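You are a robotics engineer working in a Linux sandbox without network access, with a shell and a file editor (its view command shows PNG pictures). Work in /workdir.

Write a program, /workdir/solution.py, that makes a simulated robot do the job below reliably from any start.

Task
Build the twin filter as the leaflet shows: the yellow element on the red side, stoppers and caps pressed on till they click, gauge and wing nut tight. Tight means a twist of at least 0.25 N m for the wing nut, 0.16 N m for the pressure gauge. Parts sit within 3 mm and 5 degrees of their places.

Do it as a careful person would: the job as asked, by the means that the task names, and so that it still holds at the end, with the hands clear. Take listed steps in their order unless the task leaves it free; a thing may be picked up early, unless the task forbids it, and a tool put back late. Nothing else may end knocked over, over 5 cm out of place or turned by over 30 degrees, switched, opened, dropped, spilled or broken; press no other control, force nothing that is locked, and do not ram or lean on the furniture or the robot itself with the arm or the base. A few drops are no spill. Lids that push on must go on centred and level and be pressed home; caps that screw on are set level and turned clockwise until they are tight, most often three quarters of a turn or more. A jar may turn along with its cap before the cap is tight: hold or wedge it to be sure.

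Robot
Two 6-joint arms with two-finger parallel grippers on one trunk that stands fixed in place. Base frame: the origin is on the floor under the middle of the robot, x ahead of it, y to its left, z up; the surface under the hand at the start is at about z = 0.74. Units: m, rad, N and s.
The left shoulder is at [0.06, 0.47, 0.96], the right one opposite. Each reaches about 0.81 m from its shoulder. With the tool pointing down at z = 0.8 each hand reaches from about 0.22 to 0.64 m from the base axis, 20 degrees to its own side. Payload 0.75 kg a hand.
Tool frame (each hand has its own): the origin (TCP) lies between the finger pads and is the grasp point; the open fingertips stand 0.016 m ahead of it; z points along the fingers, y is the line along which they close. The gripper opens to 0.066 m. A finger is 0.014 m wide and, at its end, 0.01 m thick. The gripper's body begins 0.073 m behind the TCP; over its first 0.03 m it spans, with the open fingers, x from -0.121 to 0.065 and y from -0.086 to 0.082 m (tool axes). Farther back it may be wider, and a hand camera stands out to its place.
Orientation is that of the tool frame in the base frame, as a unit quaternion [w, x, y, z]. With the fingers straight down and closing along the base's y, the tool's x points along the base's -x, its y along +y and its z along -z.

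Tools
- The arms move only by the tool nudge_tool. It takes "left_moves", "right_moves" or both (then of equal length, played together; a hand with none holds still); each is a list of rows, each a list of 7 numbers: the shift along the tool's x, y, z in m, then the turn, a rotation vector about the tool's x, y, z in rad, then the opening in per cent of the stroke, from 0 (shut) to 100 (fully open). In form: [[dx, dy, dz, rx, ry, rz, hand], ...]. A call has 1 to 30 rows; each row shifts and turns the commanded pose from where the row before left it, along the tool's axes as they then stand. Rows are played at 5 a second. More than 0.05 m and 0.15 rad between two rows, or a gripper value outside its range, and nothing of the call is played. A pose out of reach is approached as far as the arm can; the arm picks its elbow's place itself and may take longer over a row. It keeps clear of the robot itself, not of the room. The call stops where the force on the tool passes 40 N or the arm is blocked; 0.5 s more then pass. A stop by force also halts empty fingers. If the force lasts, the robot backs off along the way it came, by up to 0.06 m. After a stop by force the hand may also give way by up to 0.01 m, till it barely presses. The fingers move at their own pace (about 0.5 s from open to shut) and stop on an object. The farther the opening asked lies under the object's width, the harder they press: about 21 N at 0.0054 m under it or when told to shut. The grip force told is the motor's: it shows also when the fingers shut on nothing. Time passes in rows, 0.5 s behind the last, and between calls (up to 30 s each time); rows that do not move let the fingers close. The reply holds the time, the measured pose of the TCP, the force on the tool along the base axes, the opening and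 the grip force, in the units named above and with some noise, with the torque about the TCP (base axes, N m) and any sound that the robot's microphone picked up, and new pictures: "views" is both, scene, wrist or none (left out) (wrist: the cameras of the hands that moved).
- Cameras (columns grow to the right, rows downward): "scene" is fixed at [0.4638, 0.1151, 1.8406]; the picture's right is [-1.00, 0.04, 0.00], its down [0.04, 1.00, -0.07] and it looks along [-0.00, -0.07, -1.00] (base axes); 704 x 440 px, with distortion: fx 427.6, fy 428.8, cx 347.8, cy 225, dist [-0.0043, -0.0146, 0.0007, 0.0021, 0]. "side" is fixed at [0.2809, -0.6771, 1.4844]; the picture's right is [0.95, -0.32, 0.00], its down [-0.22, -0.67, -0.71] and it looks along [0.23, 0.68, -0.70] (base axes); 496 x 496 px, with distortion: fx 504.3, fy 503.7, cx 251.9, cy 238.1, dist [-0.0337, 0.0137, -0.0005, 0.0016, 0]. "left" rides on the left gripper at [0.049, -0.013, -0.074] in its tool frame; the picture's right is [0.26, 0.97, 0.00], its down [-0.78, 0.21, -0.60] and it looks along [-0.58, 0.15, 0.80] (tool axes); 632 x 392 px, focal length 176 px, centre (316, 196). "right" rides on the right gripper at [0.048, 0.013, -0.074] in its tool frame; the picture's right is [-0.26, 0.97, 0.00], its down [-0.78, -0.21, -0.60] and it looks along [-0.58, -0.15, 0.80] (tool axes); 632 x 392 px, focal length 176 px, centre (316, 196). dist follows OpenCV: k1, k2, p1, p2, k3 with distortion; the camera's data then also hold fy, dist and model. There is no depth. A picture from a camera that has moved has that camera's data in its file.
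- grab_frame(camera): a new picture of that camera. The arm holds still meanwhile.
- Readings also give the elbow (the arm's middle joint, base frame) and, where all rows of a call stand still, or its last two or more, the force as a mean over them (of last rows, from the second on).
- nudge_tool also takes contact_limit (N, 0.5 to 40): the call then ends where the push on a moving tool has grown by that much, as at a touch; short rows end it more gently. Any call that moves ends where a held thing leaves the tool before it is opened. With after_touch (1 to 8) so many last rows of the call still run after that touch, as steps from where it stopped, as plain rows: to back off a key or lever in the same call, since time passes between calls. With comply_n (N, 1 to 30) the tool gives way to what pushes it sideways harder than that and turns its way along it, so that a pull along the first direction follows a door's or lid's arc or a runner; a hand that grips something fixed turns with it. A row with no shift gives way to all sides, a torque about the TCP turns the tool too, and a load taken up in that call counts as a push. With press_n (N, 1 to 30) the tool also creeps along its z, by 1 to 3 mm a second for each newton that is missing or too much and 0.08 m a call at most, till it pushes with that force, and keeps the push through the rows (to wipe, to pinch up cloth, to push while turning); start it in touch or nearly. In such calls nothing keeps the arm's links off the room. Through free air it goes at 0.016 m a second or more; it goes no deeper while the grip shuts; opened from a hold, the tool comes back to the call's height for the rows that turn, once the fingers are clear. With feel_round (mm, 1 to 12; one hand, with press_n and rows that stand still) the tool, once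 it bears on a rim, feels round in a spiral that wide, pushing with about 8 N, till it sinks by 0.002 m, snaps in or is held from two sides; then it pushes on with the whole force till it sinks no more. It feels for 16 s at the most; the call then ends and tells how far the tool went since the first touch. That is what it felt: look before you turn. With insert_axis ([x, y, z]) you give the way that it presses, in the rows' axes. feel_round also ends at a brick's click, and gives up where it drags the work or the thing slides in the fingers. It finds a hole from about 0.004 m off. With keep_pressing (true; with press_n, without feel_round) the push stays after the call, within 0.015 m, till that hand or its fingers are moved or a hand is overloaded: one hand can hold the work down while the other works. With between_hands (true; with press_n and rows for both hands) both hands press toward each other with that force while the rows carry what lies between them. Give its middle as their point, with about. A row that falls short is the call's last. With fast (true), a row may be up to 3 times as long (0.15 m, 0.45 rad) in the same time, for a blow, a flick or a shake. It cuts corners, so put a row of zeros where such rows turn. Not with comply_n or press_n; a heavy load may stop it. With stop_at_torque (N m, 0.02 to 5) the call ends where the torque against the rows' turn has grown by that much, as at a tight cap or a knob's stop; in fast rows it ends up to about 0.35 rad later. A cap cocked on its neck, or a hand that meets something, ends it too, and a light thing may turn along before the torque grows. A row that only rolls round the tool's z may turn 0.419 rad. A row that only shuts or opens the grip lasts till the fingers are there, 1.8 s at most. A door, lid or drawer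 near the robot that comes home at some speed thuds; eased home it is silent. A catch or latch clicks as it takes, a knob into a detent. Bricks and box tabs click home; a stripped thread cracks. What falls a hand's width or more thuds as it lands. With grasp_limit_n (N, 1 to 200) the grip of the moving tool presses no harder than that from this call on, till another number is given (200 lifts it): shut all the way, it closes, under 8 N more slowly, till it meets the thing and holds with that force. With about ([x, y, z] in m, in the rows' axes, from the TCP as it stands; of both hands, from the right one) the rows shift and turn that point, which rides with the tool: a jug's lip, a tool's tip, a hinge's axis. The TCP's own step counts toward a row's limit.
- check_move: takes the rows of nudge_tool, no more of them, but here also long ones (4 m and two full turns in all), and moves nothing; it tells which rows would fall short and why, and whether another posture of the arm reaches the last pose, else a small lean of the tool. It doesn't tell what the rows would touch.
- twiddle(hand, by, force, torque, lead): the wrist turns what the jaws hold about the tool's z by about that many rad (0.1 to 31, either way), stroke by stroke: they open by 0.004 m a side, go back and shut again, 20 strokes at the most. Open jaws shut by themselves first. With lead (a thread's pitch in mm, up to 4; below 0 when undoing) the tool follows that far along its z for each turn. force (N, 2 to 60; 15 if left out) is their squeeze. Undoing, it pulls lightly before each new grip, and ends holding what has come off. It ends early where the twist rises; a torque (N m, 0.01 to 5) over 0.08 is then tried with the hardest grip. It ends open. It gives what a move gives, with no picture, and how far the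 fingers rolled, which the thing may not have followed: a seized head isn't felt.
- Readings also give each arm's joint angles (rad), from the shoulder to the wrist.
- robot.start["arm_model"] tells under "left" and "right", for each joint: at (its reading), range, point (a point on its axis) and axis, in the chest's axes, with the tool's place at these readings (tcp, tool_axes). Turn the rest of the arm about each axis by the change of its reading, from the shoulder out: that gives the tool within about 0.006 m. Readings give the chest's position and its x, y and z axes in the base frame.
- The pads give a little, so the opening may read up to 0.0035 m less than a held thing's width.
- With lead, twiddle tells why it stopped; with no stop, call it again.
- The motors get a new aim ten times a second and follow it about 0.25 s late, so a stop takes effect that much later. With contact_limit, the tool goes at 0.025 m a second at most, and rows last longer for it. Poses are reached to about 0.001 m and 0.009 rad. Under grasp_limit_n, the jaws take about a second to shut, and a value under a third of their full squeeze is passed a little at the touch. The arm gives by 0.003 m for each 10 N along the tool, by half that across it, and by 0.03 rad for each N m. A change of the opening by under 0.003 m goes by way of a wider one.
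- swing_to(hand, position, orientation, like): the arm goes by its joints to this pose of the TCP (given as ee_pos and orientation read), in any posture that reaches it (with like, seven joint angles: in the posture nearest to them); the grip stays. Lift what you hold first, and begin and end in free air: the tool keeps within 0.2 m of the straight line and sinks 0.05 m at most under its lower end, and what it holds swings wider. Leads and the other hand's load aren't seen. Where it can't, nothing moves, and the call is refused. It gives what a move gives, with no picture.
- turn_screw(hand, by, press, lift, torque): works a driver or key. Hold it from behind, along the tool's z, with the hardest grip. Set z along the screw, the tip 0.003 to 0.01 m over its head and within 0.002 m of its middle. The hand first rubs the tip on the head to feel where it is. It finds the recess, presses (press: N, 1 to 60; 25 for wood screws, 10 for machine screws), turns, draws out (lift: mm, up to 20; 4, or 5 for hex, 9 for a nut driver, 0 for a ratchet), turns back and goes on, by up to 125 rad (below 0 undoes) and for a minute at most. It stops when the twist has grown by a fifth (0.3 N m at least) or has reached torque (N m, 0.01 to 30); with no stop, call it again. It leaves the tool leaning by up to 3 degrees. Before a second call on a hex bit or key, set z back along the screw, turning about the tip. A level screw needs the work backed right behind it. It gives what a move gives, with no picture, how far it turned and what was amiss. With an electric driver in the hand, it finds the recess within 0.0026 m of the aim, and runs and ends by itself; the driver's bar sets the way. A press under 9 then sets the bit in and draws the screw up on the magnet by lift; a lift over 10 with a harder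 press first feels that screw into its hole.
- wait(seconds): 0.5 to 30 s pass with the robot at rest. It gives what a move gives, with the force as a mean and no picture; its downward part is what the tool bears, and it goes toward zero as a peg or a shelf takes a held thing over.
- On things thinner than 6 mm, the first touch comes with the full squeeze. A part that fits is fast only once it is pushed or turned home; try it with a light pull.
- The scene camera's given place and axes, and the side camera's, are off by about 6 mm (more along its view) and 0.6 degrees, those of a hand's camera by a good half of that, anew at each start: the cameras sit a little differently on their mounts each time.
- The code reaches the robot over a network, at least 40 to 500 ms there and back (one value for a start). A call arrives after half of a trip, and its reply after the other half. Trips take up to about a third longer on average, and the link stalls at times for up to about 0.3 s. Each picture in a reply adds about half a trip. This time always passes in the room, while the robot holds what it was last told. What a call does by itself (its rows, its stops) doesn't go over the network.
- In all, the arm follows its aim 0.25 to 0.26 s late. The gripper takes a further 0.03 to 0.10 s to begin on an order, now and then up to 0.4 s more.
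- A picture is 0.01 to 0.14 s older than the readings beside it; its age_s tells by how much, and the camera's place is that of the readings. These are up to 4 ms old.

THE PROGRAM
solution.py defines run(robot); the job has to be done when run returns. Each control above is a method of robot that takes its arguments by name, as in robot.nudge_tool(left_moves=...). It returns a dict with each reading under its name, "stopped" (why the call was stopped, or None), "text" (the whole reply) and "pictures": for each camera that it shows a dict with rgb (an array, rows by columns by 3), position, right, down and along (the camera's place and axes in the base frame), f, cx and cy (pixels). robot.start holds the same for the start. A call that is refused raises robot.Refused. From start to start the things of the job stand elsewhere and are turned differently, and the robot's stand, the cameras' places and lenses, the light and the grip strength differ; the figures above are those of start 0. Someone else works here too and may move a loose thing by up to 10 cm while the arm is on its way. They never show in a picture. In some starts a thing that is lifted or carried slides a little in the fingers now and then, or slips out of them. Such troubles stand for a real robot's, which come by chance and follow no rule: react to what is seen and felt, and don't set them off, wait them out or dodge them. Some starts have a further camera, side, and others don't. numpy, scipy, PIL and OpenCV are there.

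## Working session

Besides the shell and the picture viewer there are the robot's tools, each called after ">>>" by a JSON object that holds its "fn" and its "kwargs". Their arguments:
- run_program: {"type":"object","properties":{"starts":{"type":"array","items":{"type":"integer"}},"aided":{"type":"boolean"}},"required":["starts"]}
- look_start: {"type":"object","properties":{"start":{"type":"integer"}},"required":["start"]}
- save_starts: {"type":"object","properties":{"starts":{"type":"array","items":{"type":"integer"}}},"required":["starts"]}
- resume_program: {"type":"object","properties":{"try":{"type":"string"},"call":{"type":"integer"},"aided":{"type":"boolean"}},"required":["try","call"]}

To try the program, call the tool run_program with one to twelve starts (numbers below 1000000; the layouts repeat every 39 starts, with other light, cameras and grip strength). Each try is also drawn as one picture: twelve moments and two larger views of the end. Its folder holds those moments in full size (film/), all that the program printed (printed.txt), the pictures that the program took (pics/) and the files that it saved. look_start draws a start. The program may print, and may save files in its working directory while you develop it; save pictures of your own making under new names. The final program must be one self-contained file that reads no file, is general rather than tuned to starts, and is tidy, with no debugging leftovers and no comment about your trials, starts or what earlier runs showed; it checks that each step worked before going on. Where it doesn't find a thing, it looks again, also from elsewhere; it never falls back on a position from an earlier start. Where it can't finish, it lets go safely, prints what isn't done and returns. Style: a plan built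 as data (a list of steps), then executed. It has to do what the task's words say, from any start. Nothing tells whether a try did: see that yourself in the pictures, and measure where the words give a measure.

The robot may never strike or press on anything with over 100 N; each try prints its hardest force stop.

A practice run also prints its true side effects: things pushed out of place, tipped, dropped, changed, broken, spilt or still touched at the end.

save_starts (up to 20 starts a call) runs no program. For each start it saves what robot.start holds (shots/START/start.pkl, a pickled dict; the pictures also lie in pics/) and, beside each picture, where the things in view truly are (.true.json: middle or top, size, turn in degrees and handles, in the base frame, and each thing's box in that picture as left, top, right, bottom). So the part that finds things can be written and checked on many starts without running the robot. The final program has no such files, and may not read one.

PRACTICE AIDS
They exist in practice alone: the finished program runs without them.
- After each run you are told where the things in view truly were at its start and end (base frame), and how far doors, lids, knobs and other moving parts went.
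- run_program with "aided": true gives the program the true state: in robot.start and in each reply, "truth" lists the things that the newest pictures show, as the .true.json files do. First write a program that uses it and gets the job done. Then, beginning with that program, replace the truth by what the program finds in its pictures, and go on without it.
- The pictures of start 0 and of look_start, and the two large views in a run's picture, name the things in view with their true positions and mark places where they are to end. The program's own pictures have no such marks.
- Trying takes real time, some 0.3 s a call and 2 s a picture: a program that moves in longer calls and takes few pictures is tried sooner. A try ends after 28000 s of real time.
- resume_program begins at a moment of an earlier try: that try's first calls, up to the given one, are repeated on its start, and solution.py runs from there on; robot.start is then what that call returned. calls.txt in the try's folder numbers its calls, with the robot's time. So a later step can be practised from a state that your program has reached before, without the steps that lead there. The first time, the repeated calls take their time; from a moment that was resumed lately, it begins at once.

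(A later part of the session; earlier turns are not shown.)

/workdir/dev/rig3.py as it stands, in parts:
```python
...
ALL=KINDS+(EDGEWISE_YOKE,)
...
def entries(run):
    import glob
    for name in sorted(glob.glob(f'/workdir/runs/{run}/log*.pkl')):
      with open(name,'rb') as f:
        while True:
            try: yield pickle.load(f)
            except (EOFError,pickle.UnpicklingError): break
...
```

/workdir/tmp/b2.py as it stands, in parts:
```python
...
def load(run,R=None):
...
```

```bash
cd /workdir; cat src/e_parts.py | sed -n 1,208p
```

```text
from d_fitting import *  #dev


# ---------------------------------------------------------------- the things of the job

def base_shape():
    rounds = [(0, 17.8, 3.6, 0, 29.8, 184.4), (0, -36, 11.6, 5.6, 29.8, 41.3)]
    marks = [[(x, -55.7, z) for x, z in ((-44.8, 11.9), (44.8, 11.9), (44.8, 24.2), (-44.8, 24.2), (-44.8, 11.9))]]
    rim = [(0, 70), (69.4, 70), (69.4, 61.2), (76.8, 61.2), (76.8, 70), (111.7, 70), (122, 59.7), (122, 45.7),
           (113.2, 45.7), (113.2, 38.3), (122, 38.3), (122, 0)]
    for side in (-1, 1):
        rounds += [(58 * side, 17.8, *sizes) for sizes in ((20.7, 0, 29.8, 43.7), (18, 0, 46, 46), (7, 0, 46, 65.7))]
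        rounds += [(82 * side, -36, *sizes) for sizes in ((15.7, 0, 29.8, 32.2), (7.05, 0, 32.2, 43.9), (5.5, 4, 46.3, 46.3))]
        marks += [[(x * side, y * half, 8) for x, y in rim] for half in (-1, 1)]
    plate = [(x, y, z) for x, y in box(-122, 122, -70, 70, 10.3) for z in (0, 7.6)]
    return Shape(rounds, [(box(-104.5, 104.5, -55.7, 51.8), 9.8, 29.8)], marks, [plate])


def board_shapes():
    """The two wooden boards that are fixed to the table beside the base."""
    posts = [(x, y, radius, bore, 8.8, 20.8) for x in (-45, 45) for y, radius, bore in ((30, 18.9, 0), (-45, 12.9, 8))]
    rests = [(box(x - 19, x + 19, y - 1.9, y + 1.9), 8.8, 14.8) for x in (-45, 45) for y in (10.5, 49.5)]
    pegs = [(-45, -35, 11.9, 5.1, 8.8, 20), (45, -35, 3, 0, 8.8, 15.2)]
    rails = [(box(x - 4.7, x + 4.7, 15, 64.6), 8.8, 18) for x in (-45, 45)]
    return (Shape(posts, [(box(-84.7, 84.7, -69.7, 69.7), 0.5, 8.8)] + rests),
            Shape(pegs, [(box(-94.9, 94.9, -69.7, 69.7), 0.5, 8.8)] + rails))


def leaflet_shape():
    sheet = [(-208, 0, 4), (208, 0, 4), (208, 149, 261), (-208, 149, 261)]
    return Shape(marks=[sheet + sheet[:1]], lumps=[sheet + [(x, y, 0) for x in (-208, 208) for y in (0, 160)]], pitch=6)


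@lru_cache(None)
def finger_shape(half_mm):
    """Both fingers, as they hide things from the hand's camera."""
    blade = [(8, 0, 16), (-1, 0, 16), (8, 2, 16), (-1, 2, 16), (19, 5, -37), (19, 23, -37), (-23, 6, -50),
             (-23, 25, -50), (19, 7, -58), (19, 25, -58), (-21, 7, -58), (-21, 25, -58)]
    knuckle = [(x, y, z) for x, z in ((19, -36), (27, -41), (30, -49), (27, -56), (19, -58)) for y in (5.5, 25)]
    root = [(x, y, z) for x in (-20, 20) for y in (7, 25) for z in (-58, -73)]
    lumps = [[(x, side * (half_mm + y), z) for x, y, z in lump] for lump in (blade, knuckle, root) for side in (-1, 1)]
    rail = [(x, y, z) for x in (-25, 22) for y in (-100, 100) for z in (-69, -90)]
    return Shape(marks=[[(8, half_mm, 16), (-1, half_mm, 16)]], lumps=lumps + [rail])


def circle(radius, z, x=0.0):
    angles = np.linspace(0, 2 * math.pi, max(12, int(1.5 * radius)) + 1)
    return [(x + radius * math.cos(angle), radius * math.sin(angle), z) for angle in angles]


def turned(*pieces, bands=(), pitch=2.0):
    """A round part from its pieces (radius, bore, bottom, top) and the bands (radius, z) round it."""
    return Shape([(0, 0, *piece) for piece in pieces], marks=[circle(*band) for band in bands], pitch=pitch)


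def nut_shape():
    wing = [(8, 2.9), (13.1, 4.4), (23.6, 14.2), (23.8, 23.8), (19.2, 27), (11.1, 21.9), (7.6, 13)]
    marks = [[(side * x, y, z) for x, z in wing] for side in (-1, 1) for y in (-2.45, 2.45)]
    marks += [[(side * x, y, z) for y in (-2.45, 2.45)] for side in (-1, 1) for x, z in wing[2:6]]
    lumps = [[(side * x, y, z) for x, z in wing for y in (-2.45, 2.45)] for side in (-1, 1)]
    return Shape([(0, 0, 8.7, 4.4, 0.7, 12.9)], marks=marks, lumps=lumps, pitch=1.5)


def yoke_shape():
    holes = [circle(radius, z, x) for x, radius in ((-58.1, 5.85), (0, 4.75), (58.1, 5.85)) for z in (0.4, 11.6)]
    return Shape(slabs=[(box(-75, 75, -12.9, 12.9), 0.4, 11.6)], marks=holes, pitch=2.0)


@dataclass(frozen=True)
class Grip:
    """A way to hold a part: its width there and how low the fingertips reach on it, in mm.

    With cant, the hand comes tipped sideways and the part rights itself between the pads. A grip
    that is not firm slips off under a hard twist.
    """
    width: float
    tips: float
    along: float = 0.0
    azimuth: float = 0.0
    cant: float = 0.0
    cost: float = 0.0
    firm: bool = True

    def fits(self, opening):
        return -5 < opening / MM - self.width < 2


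@dataclass(frozen=True, eq=False)
class Kind:
    """A sort of part. Its origin lies under its middle as it stands; sizes are in mm.

    rests are the tilts about its x, in degrees, at which it can lie on a level surface.
    """
    name: str
    paints: str
    shape: Shape
    height: float
    grips: tuple
    rests: tuple
    count: int = 1
    round: bool = True
    reversible: bool = False


BASE, BOARDS, LEAFLET = base_shape(), board_shapes(), leaflet_shape()
BOARD_TOP, BLOCK_TOP = 9 * MM, 30 * MM
CAP_SHAPE = turned((11.87, 0, 0.7, 17.2), bands=((8.3, 0.7),), pitch=1.5)
ELEMENT_SHAPE = turned((16.7, 7.6, 0.5, 74.9), bands=((16.7, 5.5), (16.7, 70.4)))
ELEMENT_GRIPS = (Grip(34, 53), Grip(34, 35, cost=0.6), Grip(34, 8, cost=4))
GAUGE_SHAPE = turned((4.75, 0, 0.8, 8.9), (7.7, 0, 8.9, 17.6), (20, 0, 17.6, 33.7), (17.84, 0, 35, 35))
STOPPER_SHAPE = turned((7.1, 0, 1, 10.5), (15.96, 0, 10.5, 13.5), (7.64, 0, 13.5, 26.5), pitch=1.5)
TUBE_SHAPE = turned((24.8, 22.2, 1.2, 114.9), bands=((25.45, 23.3), (25.45, 81.8)), pitch=2.5)
TUBE_GRIPS = (Grip(50, 92), Grip(50, 60, cost=0.6), Grip(50, 15, cost=4))
LID_SHAPE = turned((21.35, 0, 2.5, 8.6), (26.25, 0, 8.6, 20.2), (4.7, 0, 20.2, 28.7))
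YOKE_GRIPS = tuple(Grip(26, 5 if cant else 2, along, cant=cant * DEG, cost=(along / 22) ** 2 + 0.3 * abs(cant))
                   for along in (0, -18, 18, -46, 46) for cant in (0, -10, 10))
NUT_GRIPS = (Grip(48, 14, azimuth=math.pi / 2, firm=False), Grip(18, 5, cost=0.3))

GAUGE = Kind("pressure gauge", "black grey", GAUGE_SHAPE, 35, (Grip(40, 20),), (0, 48, 90, 180))
RED_CAP = Kind("red port cap", "red", CAP_SHAPE, 18, (Grip(24, 4.5),), (0, 90, 180))
BLUE_CAP = Kind("blue port cap", "blue", CAP_SHAPE, 18, (Grip(24, 4.5),), (0, 90, 180))
RING = Kind("seal ring", "black", turned((26.75, 21.8, 0.8, 4.6)), 5, (Grip(54, 0.6),), (0, 17), count=2,
            reversible=True)
YELLOW_ELEMENT = Kind("yellow filter element", "yellow", ELEMENT_SHAPE, 75, ELEMENT_GRIPS, (0, 90, 180))
WHITE_ELEMENT = Kind("white filter element", "grey", ELEMENT_SHAPE, 75, ELEMENT_GRIPS, (0, 90, 180))
STOPPER = Kind("green stopper", "green", STOPPER_SHAPE, 27, (Grip(16, 17.5), Grip(32, 6, cost=2)), (0, 46, 123, 180),
               count=2)
TUBE = Kind("polished tube", "black grey", TUBE_SHAPE, 115, TUBE_GRIPS, (0, 90), count=2)
LID = Kind("tube lid", "grey", LID_SHAPE, 30, (Grip(53, 8.5),), (0, 90, 157), count=2)
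YOKE = Kind("blue yoke", "blue", yoke_shape(), 12, YOKE_GRIPS, (0, 90), round=False, reversible=True)
NUT = Kind("wing nut", "yellow", nut_shape(), 27, NUT_GRIPS, (0, 90, 114, 180), round=False)
EDGEWISE_YOKE = Kind("blue yoke", "blue", Shape(slabs=[(box(-75, 75, -5.6, 5.6), 0.4, 25.6)], pitch=2.0), 26,
                     tuple(Grip(53, 14, along, cost=abs(along) / 40) for along in (0, -25, 25)), (0,), round=False)
KINDS = (YOKE, RED_CAP, BLUE_CAP, YELLOW_ELEMENT, WHITE_ELEMENT, LID, GAUGE, STOPPER, TUBE, RING, NUT)


@dataclass(frozen=True)
class Step:
    """One step of the leaflet: a part, where its origin goes on the base and how it is put on.

    mouths are the heights over that place at which the part may catch on its way down, and rest the
    height at which it stops by itself, all in mm. onto is the kind of part that it sits on, where
    that is not the base; twist is the least twist of a screwed part, and tow how far, in mm, one
    stroke may draw the base back by it; berth is the least gap, in mm, that the hand keeps from
    other things; with sways the part is worked through its last mouth.
    """
    name: str
    kind: Kind
    place: tuple
    way: str
    mouths: tuple
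    rest: float = 0.0
    onto: Kind = None
    twist: float = 0.0
    tow: float = 0.0
    berth: float = 1.2
    sways: bool = False

    @property
    def seat(self):
        return frame(np.array(self.place) * MM)


@dataclass(eq=False)
class Part:
    """One part as it is known. Once it is on the base it has its step and its pose on the base.

    doubted tells that it once seemed to have moved; twist is what it last took to turn it.
    """
    kind: Kind
    pose: np.ndarray
    cov: np.ndarray
    step: Step = None
    on_base: np.ndarray = None
    done: bool = False
    doubted: bool = False
    twist: float = 0.0

    @property
    def middle(self):
        return apply(self.pose, self.kind.shape.middle)

    @property
    def top(self):
        return apply(self.pose, self.kind.shape.points)[:, 2].max()

    @property
    def faintness(self):
        """The share of its edges that does not show: the sides of a lying tube mirror the mat."""
        return 0.08 * (self.kind is TUBE and tilt(self.pose) > 60 * DEG)


SEATS = (("red", -58), ("blue", 58))
PLAN = [
    Step("screw in the pressure gauge", GAUGE, (0, -36, 34.3), "screw", (7,), 3.3, twist=0.16, tow=5, berth=4.5),
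    Step("press the red cap on the red port", RED_CAP, (-82, -36, 32.5), "press", (14,), 1.5),
    Step("press the blue cap on the blue port", BLUE_CAP, (82, -36, 32.5), "press", (14,), 1.5),
    *[Step(f"lay a seal ring on the {side} side", RING, (x, 17.8, 29.8), "lay", (39, 16), 2, sways=True)
      for side, x in SEATS],
    Step("set the yellow element on the red side", YELLOW_ELEMENT, (-58, 17.8, 46), "lay", (22.5,)),
    Step("set the white element on the blue side", WHITE_ELEMENT, (58, 17.8, 46), "lay", (22.5,)),
    Step("press a stopper into the yellow element", STOPPER, (-58, 17.8, 111), "press", (10,), 1, YELLOW_ELEMENT),
    Step("press a stopper into the white element", STOPPER, (58, 17.8, 111), "press", (10,), 1, WHITE_ELEMENT),
    *[Step(f"set a tube on the {side} side", TUBE, (x, 17.8, 34.8), "lay", (103, 11)) for side, x in SEATS],
    *[Step(f"put a lid on the {side} side", LID, (x, 17.8, 141.8), "lay", (8,), onto=TUBE) for side, x in SEATS],
    Step("lay the yoke over the rod and the lids", YOKE, (0, 17.8, 161.8), "lay", (22.6, 8.7)),
    Step("screw on the wing nut", NUT, (0, 17.8, 173.8), "screw", (10.6,), 7.5, twist=0.25, tow=1.5),
]
```

View /workdir/tmp/c.png

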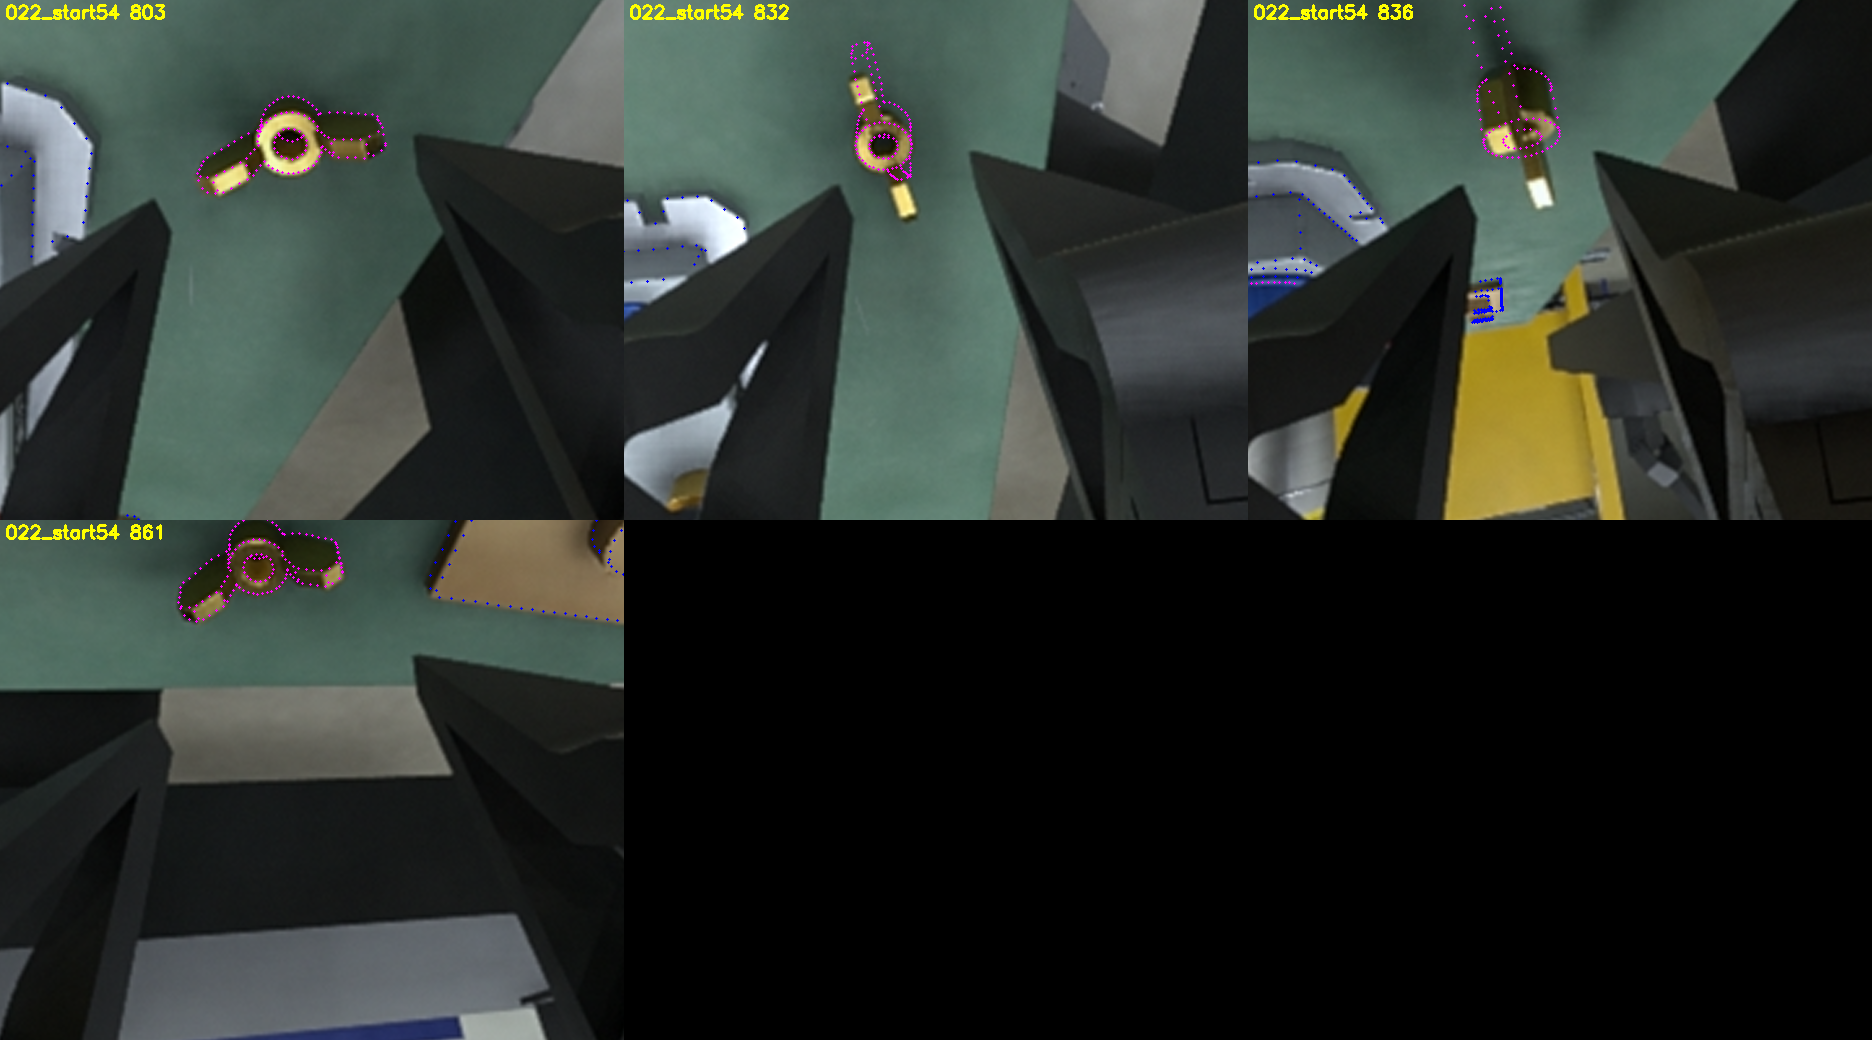

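```bash
cd /workdir; cat src/ee_finding.py
```

```text
from e_parts import *  #dev


# ---------------------------------------------------------------- finding loose parts

MAT = (125, 150, 128)
PALETTE = {
    "black": [(35, 37, 32), (58, 61, 55), (76, 80, 72), (82, 70, 52)],
    "grey": [(100, 99, 92), (122, 120, 112), (150, 148, 142), (185, 183, 182), (215, 212, 212), (248, 244, 244)],
    "green": [(35, 86, 46), (58, 116, 70), (81, 145, 94), (100, 165, 111), (116, 185, 128)],
    "red": [(98, 34, 27), (162, 65, 55), (232, 100, 92)],
    "blue": [(25, 40, 85), (45, 70, 135), (55, 70, 166), (100, 142, 225)],
    "yellow": [(55, 58, 20), (80, 84, 32), (112, 114, 52), (75, 58, 17), (112, 85, 25), (160, 125, 42), (205, 175, 85),
               (246, 224, 115)],
    "wood": [(115, 88, 55), (168, 133, 90), (205, 165, 115), (235, 198, 143)],
    "mat": [(70, 86, 72), (100, 121, 102), MAT, (152, 176, 152)],
}
PATCHES = {ELEMENT_SHAPE: ((-1, 12, 0.4), (-1, 16.8, 3), (1, 12, 75), (1, 16.8, 72.6)),
           GAUGE_SHAPE: ((-1, 14, 17.5), (1, 10, 35.5))}
VOXEL, LAYERS, HALO = 4 * MM, 30, 9 * MM
SPOTS = np.moveaxis(np.mgrid[0.16:0.82:VOXEL, -0.72:0.72:VOXEL, TABLE:TABLE + 1], 0, -1)[:, :, 0]


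def gap_to(bodies, points):
    """How far the points are from the nearest of the bodies."""
    flat = np.reshape(points, (-1, 3))
    gaps = [shape.distance(apply(inverse(pose), flat)) for shape, pose in bodies]
    return np.min(gaps + [np.ones(len(flat))], 0).reshape(np.shape(points)[:-1])


def value_at(chart, points):
    """What a chart of the table's spots holds under these points."""
    cells = np.round((points - SPOTS[0, 0])[..., :2] / VOXEL).astype(int).clip(0, np.subtract(chart.shape, 1))
    return chart[cells[..., 0], cells[..., 1]]


def floor_under(bodies, spots):
    """The height of what a part would stand on at each spot of the table: the table, a board or the base."""
    return TABLE + np.max([top * (gap_to(bodies, spots + UP * (top - 3 * MM)) < 0) for top in (BOARD_TOP, BLOCK_TOP)], 0)


def resting(kind, slant, yaw):
    """The part's pose as it lies tilted by slant on the plane z = 0, its middle over the origin."""
    axes = rot_z(yaw) @ turns(0, slant)
    sink = (kind.shape.points @ axes[2]).min() - 0.7 * MM if slant else 0.0
    return frame((*-(axes @ kind.shape.middle)[:2], -sink), axes)


@lru_cache(None)
def rest_poses(kind):
    """All the ways in which a part may lie, each with its outline from above (x, y, z in voxels and
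    direction) and the voxels of a halo round it."""
    shape, entries = kind.shape, []
    step = min(30 * DEG, max(10 * DEG, 0.01 / shape.reach))
    for slant in kind.rests:
        turn = (step if kind.round else math.pi) if slant % 180 == 0 or kind is YOKE else 2 * math.pi
        for yaw in np.arange(0, turn, step):
            pose = resting(kind, slant * DEG, yaw)
            eye = apply(inverse(pose), (1e-3, 0, 0.15 + shape.reach))
            points, tangents = shape.edges(eye)
            seen = np.flatnonzero(~shape.hides(points, eye) & (np.abs(tangents @ pose[2, :3]) < 0.8))
            seen = seen[np.linspace(0, len(seen) - 1, 29).astype(int)]
            outline, along = apply(pose, points[seen]), tangents[seen] @ pose[:3, :3].T
            bins = np.round(np.arctan2(along[:, 0], -along[:, 1]) / math.pi * 8).astype(int) % 8
            halo = outline + 1.3 * HALO * turns(2, np.arange(len(outline)) * 2.4)[:, :, 0]
            halo = halo[~shape.hides(apply(inverse(pose), halo * (1, 1, 0)), apply(inverse(pose), UP * 3), HALO / 2)]
            entries.append((pose, np.c_[np.round(outline / VOXEL).astype(int), bins], np.round(halo / VOXEL).astype(int)))
    return entries


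def pixel_clues(picture, covers):
    """For each pixel: its likeness to each paint, its edge as if that lay level (cosine and sine of
    twice the angle) and a 1. With them come two weights, for how well it shows low and tall things:
    the covers hide both, but tall things show in front of the leaflet."""
    coarse = np.moveaxis(np.mgrid[1.5:picture.width:4, 1.5:picture.height:4], 0, -1).swapaxes(0, 1)
    ground, eye = picture.on_level(coarse.reshape(-1, 2), TABLE), picture.pose[:3, 3]
    distance = np.linalg.norm(ground - eye, axis=1)
    weights = np.tile((picture.focal[0] * 2.5 * MM / distance).clip(0, 1) ** 2 * ((eye[2] - TABLE) / distance) ** 2, (2, 1))
    for shape, pose in picture.screens + covers:
        weights[:1 if shape is LEAFLET else 2, shape.hides(apply(inverse(pose), ground), apply(inverse(pose), eye), 3 * MM)] = 0
    on_mat = (weights[0] > 0) & (np.abs(ground[:, :2] - (0.45, 0)) < (0.22, 0.6)).all(1)
    colours = picture.rgb[coarse[..., 1].astype(int), coarse[..., 0].astype(int)].reshape(-1, 3)[on_mat].astype(float)
    greener = colours[:, 1] / (colours[:, 0] + 20)
    balance = (MAT / np.median(colours[greener >= np.median(greener)], 0)).astype(np.float32)
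    scale = np.array([0.06, 0.25, 0.25], np.float32)
    tones = (to_tones(cv2.GaussianBlur(picture.rgb, (0, 0), 0.5) * balance) * scale).reshape(-1, 3).T
    fits = np.array([(shades @ tones - (shades ** 2).sum(1)[:, None] / 2).max(0)
                     for shades in (to_tones(shades) * scale for shades in PALETTE.values())])
    shares = np.exp(fits - fits.max(0))
    clues = [cv2.dilate(share, np.ones((3, 3))) for share in (shares / shares.sum(0)).reshape(-1, *picture.rgb.shape[:2])]
    strength, angle = picture.edges()
    rows, columns = np.indices(angle.shape, np.float32)
    cos, sin = np.cos(angle), np.sin(angle)
    planes = np.dstack([cos, sin, ((picture.centre[0] - columns) * cos + (picture.centre[1] - rows) * sin) / picture.focal[0]])
    level = 2 * np.arctan2(planes @ picture.pose[1, :3], planes @ picture.pose[0, :3])
    clues += [3 * cv2.GaussianBlur(strength * wave(level), (0, 0), 1.0) for wave in (np.cos, np.sin)]
    return clues + [1], [cv2.resize(weight.reshape(coarse.shape[:2]), angle.shape[::-1]) for weight in weights]


def clue_volumes(pictures, covers, floor):
    """What the pictures agree on in the voxels over the floor: a volume for each paint and two for edges."""
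    steps = np.round((floor - TABLE) / VOXEL).astype(int)
    totals = [np.zeros((LAYERS + steps.max(), *floor.shape), np.float32) for _ in range(len(PALETTE) + 3)]
    for picture in pictures:
        lens = np.vstack([np.c_[np.diag(picture.focal), picture.centre], UP]) @ picture.pose[:3, :3].T
        clues, weights = pixel_clues(picture, covers)
        for clue, volume in zip(clues, totals):
            low, tall = ((clue * weight).astype(np.float32) for weight in weights)
            for index, layer in enumerate(volume):
                warp = lens @ np.c_[(0, VOXEL, 0), (VOXEL, 0, 0), SPOTS[0, 0] + UP * index * VOXEL - picture.pose[:3, 3]]
                layer += cv2.warpPerspective(low if index * VOXEL < 0.065 else tall, warp, floor.shape[::-1],
                                             flags=cv2.INTER_NEAREST | cv2.WARP_INVERSE_MAP)
    layers, weight = steps + np.arange(LAYERS)[:, None, None], totals.pop() + 0.15
    return {name: np.take_along_axis(totals.pop(0) / weight, layers, 0) for name in [*PALETTE, "cos", "sin"]}


def table_top(volumes):
    """Which spots lie on the table: those within the outline of the mat."""
    _, labels, stats, _ = cv2.connectedComponentsWithStats((volumes["mat"][0] > 0.6).astype(np.uint8))
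    patches = 1 + np.flatnonzero(stats[1:, cv2.CC_STAT_AREA] > 400)
    hull = cv2.convexHull(np.argwhere(np.isin(labels, patches))[:, ::-1].astype(np.int32))
    return cv2.fillConvexPoly(np.zeros(labels.shape, np.uint8), hull, 1)


def rest_scores(kind, volumes, glare):
    """For each rest pose and each spot, how well the part's edges and paint fit there; glare pales the paint."""
    rim, (rows, columns) = math.ceil((kind.shape.reach + 2 * HALO) / VOXEL), SPOTS.shape[:2]
    paint = sum(volumes[name] for name in {*kind.paints.split(), *("grey", "wood") * glare}).clip(0, 1)
    paint, cos, sin = (np.pad(volume, ((0, 0), (rim, rim), (rim, rim))) for volume in (paint, volumes["cos"], volumes["sin"]))

    def window(volume, x, y, z):
        return volume[min(max(z, 0), LAYERS - 1), rim + x:, rim + y:][:rows, :columns]

    scores = []
    for _, outline, halo in rest_poses(kind):
        edges = sum(window(cos, x, y, z) * math.cos(way * math.pi / 4) + window(sin, x, y, z) * math.sin(way * math.pi / 4)
                    for x, y, z, way in outline) / len(outline)
        colour = (sum(window(paint, *voxel[:3]) for voxel in outline) / len(outline)
                  - 0.5 * sum(window(paint, *voxel) for voxel in halo) / len(halo))
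        scores.append(edges.clip(0) * colour.clip(0))
    return np.sqrt(scores)


def rest_doubt(kind, pose, uneven):
    """How far a part may be from a rest pose; on uneven ground it may lean."""
    yaw = 0.1 if kind.round and math.sin(tilt(pose)) < 0.1 else 8
    return spread((3, 3, 5), (10, 10, yaw)) if uneven else spread((3, 3, 1), (1.5, 1.5, yaw))


def shade_vote(views, shape, pose):
    """How well the pictures agree with the light and dark patches of an element or the gauge, from -1 to 1."""
    votes = [0.0]
    for view in views:
        for sign, radius, z in PATCHES[shape]:
            points = np.array(circle(radius, z)) * MM
            points = apply(pose, points[~shape.hides(points, apply(inverse(pose), view.pose[:3, 3]))])
            votes.extend(sign * (view.brightness(points) - 165))
    return math.tanh(np.mean(votes) / 20)


def bore_vote(views, pose):
    """Whether the pictures show a cap's dark bore at the end where this pose has it, from -1 to 1."""
    votes, weights = [0.0], [0.5]
    for view in views:
        for sign, z in ((1, 0.7), (-1, 17.2)):
            way = apply(inverse(pose), view.pose[:3, 3]) - UP * z * MM
            size = -sign * way[2] / (way @ way) * 8.3 * MM * view.focal[0]
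            rim, bore = (view.brightness(apply(pose, np.array(circle(radius, z)) * MM)) for radius in (10.1, 4.5))
            if size > 2.5 and min(len(rim), len(bore)) > 7:
                votes.append(sign * math.tanh((np.median(rim) - np.median(bore) - 13) / 8))
                weights.append(size - 2.5)
    return np.average(votes, weights=weights)


def vetted(kind, views, fit):
    """The fit, with less score if it has the gauge's dial or a cap's bore where the pictures show none."""
    if kind is not GAUGE and kind.shape is not CAP_SHAPE:
        return fit
    vote = shade_vote(views, kind.shape, fit.pose) if kind is GAUGE else bore_vote(views, fit.pose)
    return replace(fit, score=fit.score + 0.2 * min(0, vote))


def fit_resting(kind, views, poses, uneven, slack=1):
    """The best fit of a part that lies in about one of these poses; a yoke may also be propped up at one end."""
    shifts, starts = np.c_[np.mgrid[-6:7:2, -6:7:2].reshape(2, -1).T * MM, np.zeros((49, 4))], []
    for pose in poses:
        probes = edge_probes(views, kind.shape, pose, 200)
        if probes:
            scores = rate_twists(probes, pose, shifts, slack)[0]
            starts.append((scores.max(), nudged(pose, shifts[scores.argmax()])))
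    starts = [pose for _, pose in sorted(starts, key=lambda start: -start[0])]
    slants = [round(tilt(pose) / DEG) for pose in starts]
    starts = [pose for rank, pose in enumerate(starts) if rank < 3 or slants[rank] not in slants[:rank]]
    fits = [refine(views, kind.shape, pose, pose, rest_doubt(kind, pose, False)) for pose in starts]
    if uneven and fits:
        pose = max(fits, key=Fit.merit).pose
        fits.append(locate(views, kind.shape, shifted(pose, UP * 2 * MM), rest_doubt(kind, pose, True), 2))
    if kind is YOKE and fits:
        pose = max(fits, key=Fit.merit).pose
        doubt = spread((8, 8, 4), (3, 3, 3))
        fits += [locate(views, kind.shape, nudged(pose, np.r_[UP * 9 * MM, pose[:3, 1] * slope * DEG]), doubt, 2)
                 for slope in (-9, 9)]
    fits = [vetted(kind, views, fit) for fit in fits]
    return max(fits, key=lambda fit: fit.merit() * (1 + 0.12 * fit.pose[2, 2]), default=None)


def upended(shape, pose):
    """The pose of a body turned end for end in the same place."""
    return pose @ frame(2 * shape.middle * UP, turns(0, math.pi))


def as_part(kind, views, fit):
    """The part that a fit shows. A yoke on its edge is a kind of its own till it is pushed over."""
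    part = Part(kind, fit.pose, fit.cov + spread(1, 0.3))
    if kind.shape is ELEMENT_SHAPE and shade_vote(views, kind.shape, fit.pose) < 0:
        part.pose = upended(kind.shape, fit.pose)
    if kind is YOKE and abs(fit.pose[2, 2]) < 0.55:
        axes = fit.pose[:3, :3] @ turns(0, -math.copysign(math.pi / 2, fit.pose[2, 1]))
        part.kind, part.pose = EDGEWISE_YOKE, frame(part.middle - axes @ EDGEWISE_YOKE.shape.middle, axes)
    return part


def sunk_share(part, bodies):
    return (gap_to(bodies, 0.85 * apply(part.pose, part.kind.shape.points) + 0.15 * part.middle) < 0).mean()


def sunk_in(part, shape, pose):
    """Whether the part would have to lie in that body."""
    return sunk_share(part, [(shape, pose)]) > 0.08


def overlap(one, other):
    return sunk_in(one, other.kind.shape, other.pose) or sunk_in(other, one.kind.shape, one.pose)


def rival_fit(kind, views, fit):
    """The best fit of a small part as lying in another way, where the given fit leaves room for doubt."""
    shape, rivals = kind.shape, []
    if shape in (CAP_SHAPE, STOPPER_SHAPE):
        rivals.append(vetted(kind, views, locate(views, shape, upended(shape, fit.pose), spread(1, 2), 2, 500)))
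    if fit.score < 0.6 and shape.reach < 35 * MM and not kind.reversible:
        foot = (*apply(fit.pose, shape.middle)[:2], apply(fit.pose, shape.points)[:, 2].min() - 0.7 * MM)
        poses = [shifted(pose, foot) for pose, _, _ in rest_poses(kind) if pose[:3, 2] @ fit.pose[:3, 2] < 0.87]
        rivals.append(fit_resting(kind, views, poses, False, 3))
    return max(filter(None, rivals), key=Fit.merit, default=None)


def find_parts(pictures, kinds, fixed, covers, allowed, glare):
    """Likely parts of these kinds as (merit, part), the likeliest first, and the spots of the table top.

    fixed are the bodies that parts may lie on; where the covers are in view, nothing is looked for.
    The fewer the kinds, the more spots are tried for each. A fit counts for less where little of it
    is in view, or where it is sunk in a fixed body and so may have found that body's edges.
    """
    floor, found = floor_under(fixed, SPOTS), []
    volumes = clue_volumes(pictures, covers, floor)
    table = table_top(volumes)
    for kind in kinds:
        scores = rest_scores(kind, volumes, glare)
        best = scores.max(0) * allowed * cv2.dilate(table, np.ones((3, 3)))
        least = max(0.18, 0.5 * best.max())
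        for _ in range(kind.count + 2 + 6 // len(kinds)):
            if best.max() < least:
                break
            spot = SPOTS[np.unravel_index(best.argmax(), best.shape)]
            away = np.linalg.norm(SPOTS - spot, axis=2)
            best[away < max(0.025, 0.8 * kind.shape.reach)] = 0
            near = scores[:, away < 0.014]
            places = np.c_[SPOTS[away < 0.014, :2], floor[away < 0.014]][near.argmax(1)]
            ranked = [way for way in np.argsort(-near.max(1)) if near[way].max() > 0.65 * near.max()]
            slants = [round(tilt(rest_poses(kind)[way][0]) / DEG) for way in ranked]
            ways = [way for rank, way in enumerate(ranked) if rank < 8 or slants[:rank].count(slants[rank]) < 2]
            poses = [shifted(rest_poses(kind)[way][0], places[way]) for way in ways]
            views = [picture.among(fixed + covers, kind.shape, poses[0]) for picture in pictures]
            fit = fit_resting(kind, views, poses, gap_to(fixed, spot + UP * 4 * MM) < kind.shape.reach)
            if fit:
                part, shown = as_part(kind, views, fit), min(1.0, fit.count / len(kind.shape.points))
                found.append((fit.score * math.sqrt(shown) + near.max() / 2 - 0.4 * sunk_share(part, fixed), part))
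    return sorted(found, key=lambda entry: -entry[0]), table > 0


def changed_patches(before, now, table):
    """The pixels of the largest patches of the table in which two scene pictures differ."""
    apart = np.linalg.norm(cv2.GaussianBlur(now.tones - before.tones, (0, 0), 1), axis=2)
    outlines, patches = cv2.findContours((apart > 14).astype(np.uint8), cv2.RETR_EXTERNAL, cv2.CHAIN_APPROX_SIMPLE)[0], []
    for outline in outlines:
        pixels = np.argwhere(cv2.fillConvexPoly(np.zeros(apart.shape, np.uint8), cv2.convexHull(outline), 1))[:, ::-1]
        if len(pixels) > 30 and value_at(table, now.on_level(pixels, TABLE)).any():
            patches.append(pixels)
    return sorted(patches, key=len, reverse=True)[:4]


def fit_in_patch(kind, pictures, bodies, pixels):
    """The best fits of a part that leans in any way on anything, behind these pixels of the last picture."""
    rng, shape, starts = np.random.default_rng(0), kind.shape, {slant: [] for slant in kind.rests}
    spots = pictures[-1].on_level(rng.choice(pixels, 6000), TABLE + 0.2 * rng.uniform(0.1, 1, (6000, 1)) ** 2)
    gaps = np.minimum(gap_to(bodies, spots), spots[:, 2] - TABLE)
    spots = spots[(gaps > -8 * MM) & (gaps < shape.reach)][:700]
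    centre = np.median(spots, 0)
    views = [picture.among(bodies, shape, frame(centre - shape.middle)) for picture in pictures]
    for index, slant in enumerate(np.resize(kind.rests, 160)):
        axes = rot(rng.normal(size=3) * 30 * DEG * index / 160) @ rot_z(2.4 * index) @ turns(0, slant * DEG)
        pose = frame(centre - axes @ shape.middle, axes)
        probes = edge_probes(views, shape, pose, 120)
        if probes:
            scores = rate_twists(probes, pose, np.c_[spots - centre, 0 * spots], 3)[0]
            starts[slant].append((scores.max(), shifted(pose, spots[scores.argmax()] - centre)))
    starts = [pose for each in starts.values() for _, pose in sorted(each, key=lambda start: -start[0])[:16 // len(starts)]]
    fits = [vetted(kind, views, locate(views, shape, pose, spread(5, 12), 1, 400)) for pose in starts]
    return [(fit.merit() / math.sqrt(max(each.count for each in fits) + 1) + 0.65, as_part(kind, views, fit)) for fit in fits]
```

```bash
cd /workdir; sed -n 60,264p src/d_fitting.py
```

```text
    def in_sight(self, points):
        """Which of the points lie in the picture and behind no screen."""
        local = apply(inverse(self.pose), points)
        pixels = self.pixels(local)
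        seen = (local[:, 2] > 0.015) & ((pixels > 3) & (pixels < (self.width - 4, self.height - 4))).all(1)
        for shape, pose in self.screens:
            if seen.any():
                back = inverse(pose)
                seen[seen] = ~shape.hides(apply(back, points[seen]), apply(back, self.pose[:3, 3]), 1.0 * MM)
        return seen

    def brightness(self, points):
        """How bright the picture is at those of the points that are in sight."""
        column, row = np.round(self.project(points[self.in_sight(points)])).astype(int).T
        return self.tones[row, column, 0]

    def sample(self, maps, pixels, layers):
        """The maps' values at the pixels, each from its own layer."""
        column = (pixels[..., 0] + 0.5).astype(int).clip(0, self.width - 1)
        row = (pixels[..., 1] + 0.5).astype(int).clip(0, self.height - 1)
        return maps[layers, row, column].astype(np.float32)

    def direction(self, normals):
        return np.round(np.arctan2(normals[:, 1], normals[:, 0]) / math.pi * self.BINS).astype(int) % self.BINS

    def edges(self):
        """For each pixel, how clear an edge it is and the angle of that edge's normal."""
        if "edges" not in self.maps:
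            gx, gy = (cv2.Sobel(self.tones, cv2.CV_32F, *order, scale=1 / 8) for order in ((1, 0), (0, 1)))
            xx, yy, xy = (gx * gx).sum(2), (gy * gy).sum(2), (gx * gy).sum(2)
            power = np.hypot(xx - yy, 2 * xy)
            self.maps["edges"] = power / (power + 0.7 * cv2.blur(power, (7, 7)) + 9), np.arctan2(2 * xy, xx - yy) / 2
        return self.maps["edges"]

    def edge_map(self, slack):
        """For each edge direction, how well an edge within slack pixels agrees with it."""
        if slack not in self.maps:
            strength, angle = self.edges()
            kernel, layers = cv2.getStructuringElement(cv2.MORPH_ELLIPSE, (2 * slack + 1,) * 2), []
            for index in range(self.BINS):
                agreement = np.cos(2 * (angle - index * math.pi / self.BINS)).clip(0)
                wide = cv2.GaussianBlur(cv2.dilate(strength * agreement * agreement ** 2, kernel), (0, 0), 0.6 * slack)
                layers.append(wide - 0.5 * cv2.blur(wide, (25, 25)))
            self.maps[slack] = np.array(layers, np.float16)
        return self.maps[slack]

    def edge_peaks(self, pixels, normals, span):
        """Offsets and weights of the edges that cross each normal within span pixels."""
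        steps = np.arange(-span - 1, span + 1.01, 0.5)
        line = pixels[:, None] + steps[:, None] * normals[:, None]
        across = normals[:, None, ::-1] * (1, -1)
        profile = sum(cv2.remap(self.tones, (line + side * across).astype(np.float32), None, cv2.INTER_LINEAR,
                                borderMode=cv2.BORDER_REPLICATE) for side in (-1, 0, 1)) / 3
        slope = np.linalg.norm(profile[:, 2:] - profile[:, :-2], axis=2)
        before, here, after = slope[:, :-2], slope[:, 1:-1], slope[:, 2:]
        bend = (2 * here - before - after).clip(1e-6)
        offsets = steps[2:-2] + 0.25 * ((after - before) / bend).clip(-1, 1)
        weights = here ** 2 / (here ** 2 + 25 + 0.1 * slope.max(1, keepdims=True) ** 2)
        weights = weights * ((here > before) & (here >= after))
        best = np.argsort(-weights, axis=1)[:, :4]
        return np.take_along_axis(offsets, best, 1), np.take_along_axis(weights, best, 1)


@dataclass
class Fit:
    """A fitted pose, its covariance, the share of edge points found and how many were in view."""
    pose: np.ndarray
    cov: np.ndarray
    score: float
    count: int
    surprise: float = 0.0

    def merit(self):
        return (self.score - 0.3) * math.sqrt(self.count) - 0.03 * self.surprise


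def visible_edges(picture, shape, pose):
    """The shape's edge points (turned, about its origin) in sight, with their pixels and normals."""
    eye = apply(inverse(pose), picture.pose[:3, 3])
    points, tangents = shape.edges(eye)
    keep = np.flatnonzero(~shape.hides(points, eye))
    keep = keep[picture.in_sight(apply(pose, points[keep]))]
    pixels, ahead = picture.project(apply(pose, points[keep] + np.array([0, MM])[:, None, None] * tangents[keep]))
    normals = (ahead - pixels)[:, ::-1] * (1, -1) / np.linalg.norm(ahead - pixels, axis=1, keepdims=True).clip(1e-9)
    return points[keep] @ pose[:3, :3].T, pixels, normals


def pixel_rates(picture, pose, arms):
    """How the pixels of points at arms from the pose's origin move with a twist: (n, 2, 6)."""
    axes = picture.pose[:3, :3]
    local = (arms + pose[:3, 3] - picture.pose[:3, 3]) @ axes
    depth = local[:, 2, None, None]
    shift = (axes.T[:2] - (local[:, :2, None] / depth) * axes.T[2]) / depth * picture.focal[:, None]
    return np.concatenate([shift, np.cross(arms[:, None], shift)], 2)


def refine(pictures, shape, pose, prior, cov, blurs=(2.5, 1.5, 0.9, 0.6)):
    """Pulls the shape's edges onto the pictures' edges, held by a prior pose with covariance."""
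    stiffness = np.linalg.inv(cov)
    firmness, score, count = stiffness, 0.0, 0
    for blur in blurs:
        rows, offsets, weights = [], [], []
        for picture in pictures:
            arms, pixels, normals = visible_edges(picture, shape, pose)
            if len(arms):
                rows.append(np.einsum("ni,nij->nj", normals, pixel_rates(picture, pose, arms)))
                peaks = picture.edge_peaks(pixels, normals, math.ceil(2 * blur + 1))
                offsets.append(peaks[0])
                weights.append(peaks[1])
        if sum(map(len, rows)) < 8:
            return Fit(pose, cov, 0.0, 0)
        rows, offsets, weights = np.vstack(rows), np.vstack(offsets), np.vstack(weights)
        count, twist, pull = len(rows), np.zeros(6), offset(pose, prior)
        trust = min(1.0, math.sqrt(60 / count)) / max(blur, 0.8) ** 2
        for _ in range(4):
            match = weights * np.exp(-0.5 * ((offsets - (rows @ twist)[:, None]) / blur) ** 2)
            share = match / (match.sum(1, keepdims=True) + 0.2)
            firmness = stiffness + trust * (rows.T * share.sum(1)) @ rows
            twist = np.linalg.solve(firmness, trust * rows.T @ (share * offsets).sum(1) + stiffness @ pull)
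        score = float((weights * np.exp(-0.5 * (offsets - (rows @ twist)[:, None]) ** 2 / 0.8)).max(1).mean())
        pose = nudged(pose, twist)
    error = offset(prior, pose)
    return Fit(pose, np.linalg.inv(firmness), score, count, float(error @ stiffness @ error))


def edge_probes(pictures, shape, pose, most):
    """Up to most of the shape's edge points in sight, by picture: (picture, points, edge directions)."""
    seen = [(picture, *visible_edges(picture, shape, pose)) for picture in pictures]
    share, probes = min(1.0, most / max(1, sum(len(entry[1]) for entry in seen))), []
    for picture, arms, _, normals in seen:
        chosen = np.linspace(0, len(arms) - 1, round(share * len(arms))).astype(int)
        if len(chosen):
            probes.append((picture, arms[chosen], picture.direction(normals[chosen])))
    return probes


def rate_twists(probes, pose, twists, slack):
    """How well the probes meet edges after each twist of the pose, and their pixels then."""
    turnings = Rotation.from_rotvec(twists[:, 3:]).as_matrix().transpose(0, 2, 1)
    values, pixels = [], []
    for picture, arms, bins in probes:
        axes, origins = picture.pose[:3, :3], pose[:3, 3] + twists[:, :3] - picture.pose[:3, 3]
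        pixels.append(picture.pixels(arms @ (turnings @ axes) + (origins @ axes)[:, None]))
        values.append(picture.sample(picture.edge_map(slack), pixels[-1], bins))
    return np.hstack(values).mean(1), np.hstack(pixels)


def likely_poses(pictures, shape, prior, cov, keep, tries):
    """Tries many poses around the prior against the edge maps; gives the best that differ."""
    probes = edge_probes(pictures, shape, prior, 160)
    if sum(len(arms) for _, arms, _ in probes) < 8:
        return [prior]
    rng, root = np.random.default_rng(0), np.linalg.cholesky(cov)

    def rate(draws, slack):
        scores, pixels = rate_twists(probes, prior, draws @ root.T, slack)
        return scores - 0.003 * (draws ** 2).sum(1), pixels

    rates = np.vstack([pixel_rates(picture, prior, arms) for picture, arms, _ in probes]) @ root
    gains, ways = np.linalg.eigh(np.einsum("nij,nik->jk", rates, rates) / len(rates))
    draws = np.vstack([np.zeros(6), rng.normal(size=(tries, 6))])
    for slack, jitter in ((3, 2.5), (3, 1.5), (1, 0.8)):
        best = draws[np.argsort(-rate(draws, slack)[0])[:min(40, tries // 20)]]
        steps = np.minimum(0.5, jitter / np.sqrt(gains.clip(1e-9))) / 1.5
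        draws = np.vstack([best, np.repeat(best, 12, 0) + (rng.normal(size=(len(best) * 12, 6)) * steps) @ ways.T])
    scores, pixels = rate(draws, 1)
    found = []
    for index in np.argsort(-scores)[:200]:
        if all(np.abs(pixels[index] - pixels[other]).mean() > 1.5 for other in found):
            found.append(index)
            if len(found) == keep:
                break
    return [nudged(prior, root @ draws[index]) for index in found]


def locate(pictures, shape, prior, cov, keep=3, tries=1500):
    """The best fit of the shape near the prior pose."""
    starts = likely_poses(pictures, shape, prior, cov, keep, tries)
    return max((refine(pictures, shape, start, prior, cov) for start in starts), key=Fit.merit)


def track(pictures, shape, pose, close, wide):
    """The fit close to the pose, or one from the wider prior where that is clearly better."""
    near, far = locate(pictures, shape, pose, close, 2, 500), locate(pictures, shape, pose, wide)
    return (far, True) if far.score > near.score + 0.08 else (near, False)


def scan(picture, shape, area, yaws=(-math.pi, math.pi), keep=6):
    """Finds a large upright thing on the table anywhere in the area (x0, x1, y0, y1)."""
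    spots = np.mgrid[area[0]:area[1]:0.012, area[2]:area[3]:0.012, TABLE:TABLE + 1].reshape(3, -1).T
    edges, axes, best = picture.edge_map(3), picture.pose[:3, :3], []
    local = ((spots - picture.pose[:3, 3]) @ axes).astype(np.float32)
    for yaw in np.arange(*yaws, 0.012 / shape.reach):
        arms, _, normals = visible_edges(picture, shape, frame(spots.mean(0), rot_z(yaw)))
        chosen = np.linspace(0, len(arms) - 1, min(len(arms), 90)).astype(int)
        pixels = picture.pixels(local[:, None] + (arms[chosen] @ axes).astype(np.float32))
        scores = picture.sample(edges, pixels, picture.direction(normals[chosen])).mean(1)
        best += [(scores[index], frame(spots[index], rot_z(yaw))) for index in np.argsort(-scores)[:2]]
    poses = []
    for _, pose in sorted(best, key=lambda entry: -entry[0]):
        apart = [offset(pose, other) for other in poses]
        if len(poses) < keep and all(norm(twist[:3]) + shape.reach * norm(twist[3:]) > 0.03 for twist in apart):
            poses.append(pose)
    fits = [locate([picture], shape, pose, spread((8, 8, 10), (0.6, 0.6, 3)), keep=2, tries=500) for pose in poses]
    return max(fits, key=Fit.merit)
```

```bash
cd /workdir; cat > tmp/c4.py <<'E'
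"""cache the close looks at small loose parts"""
import sys,glob,os,re; sys.path[:0]=['/workdir/dev']
from rig3 import *
out=[]
for d in sorted(glob.glob('/workdir/runs/01[89]_*')+glob.glob('/workdir/runs/02[12]_*')):
    run=os.path.basename(d)
    if not os.path.exists(d+'/log.txt'): continue
    S={int(m[1]):float(m[2]) for m in re.finditer(r'\[(\d+) \d+s\]\s+sight (\S+)',open(d+'/log.txt').read())}
    prev=None;st=pickle.load(open(d+'/state.pkl','rb'))
    for e in entries(run):
        if prev is not None and len(prev['ctx']['parts'])==len(e['ctx']['parts']):
            ch=[i for i,(a,b) in enumerate(zip(prev['ctx']['parts'],e['ctx']['parts'])) if a[3] is None and np.abs(a[1]-b[1]).max()>1e-9]
            if len(ch)==1:
                k,P=e['ctx']['parts'][ch[0]][:2];kind=ALL[k]
                if kind.shape.reach<35*MM and not kind.reversible and (S[prev['n']]<.6 or (P[2,2]<.8 and S[prev['n']]<.8)):
                    out.append((run,prev['n'],S[prev['n']],ch[0],P,prev,st['fix']))
        prev=e if e['n'] in S else None
pickle.dump(out,open('/workdir/tmp/sights.pkl','wb'));print(len(out))
E
time python tmp/c4.py; ls -la tmp/sights.pkl
```

```text
114
-rw-r--r-- 1 agent agent 36108803 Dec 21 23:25 tmp/sights.pkl
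real	0m20.552s
user	0m13.299s
sys	0m3.989s
```

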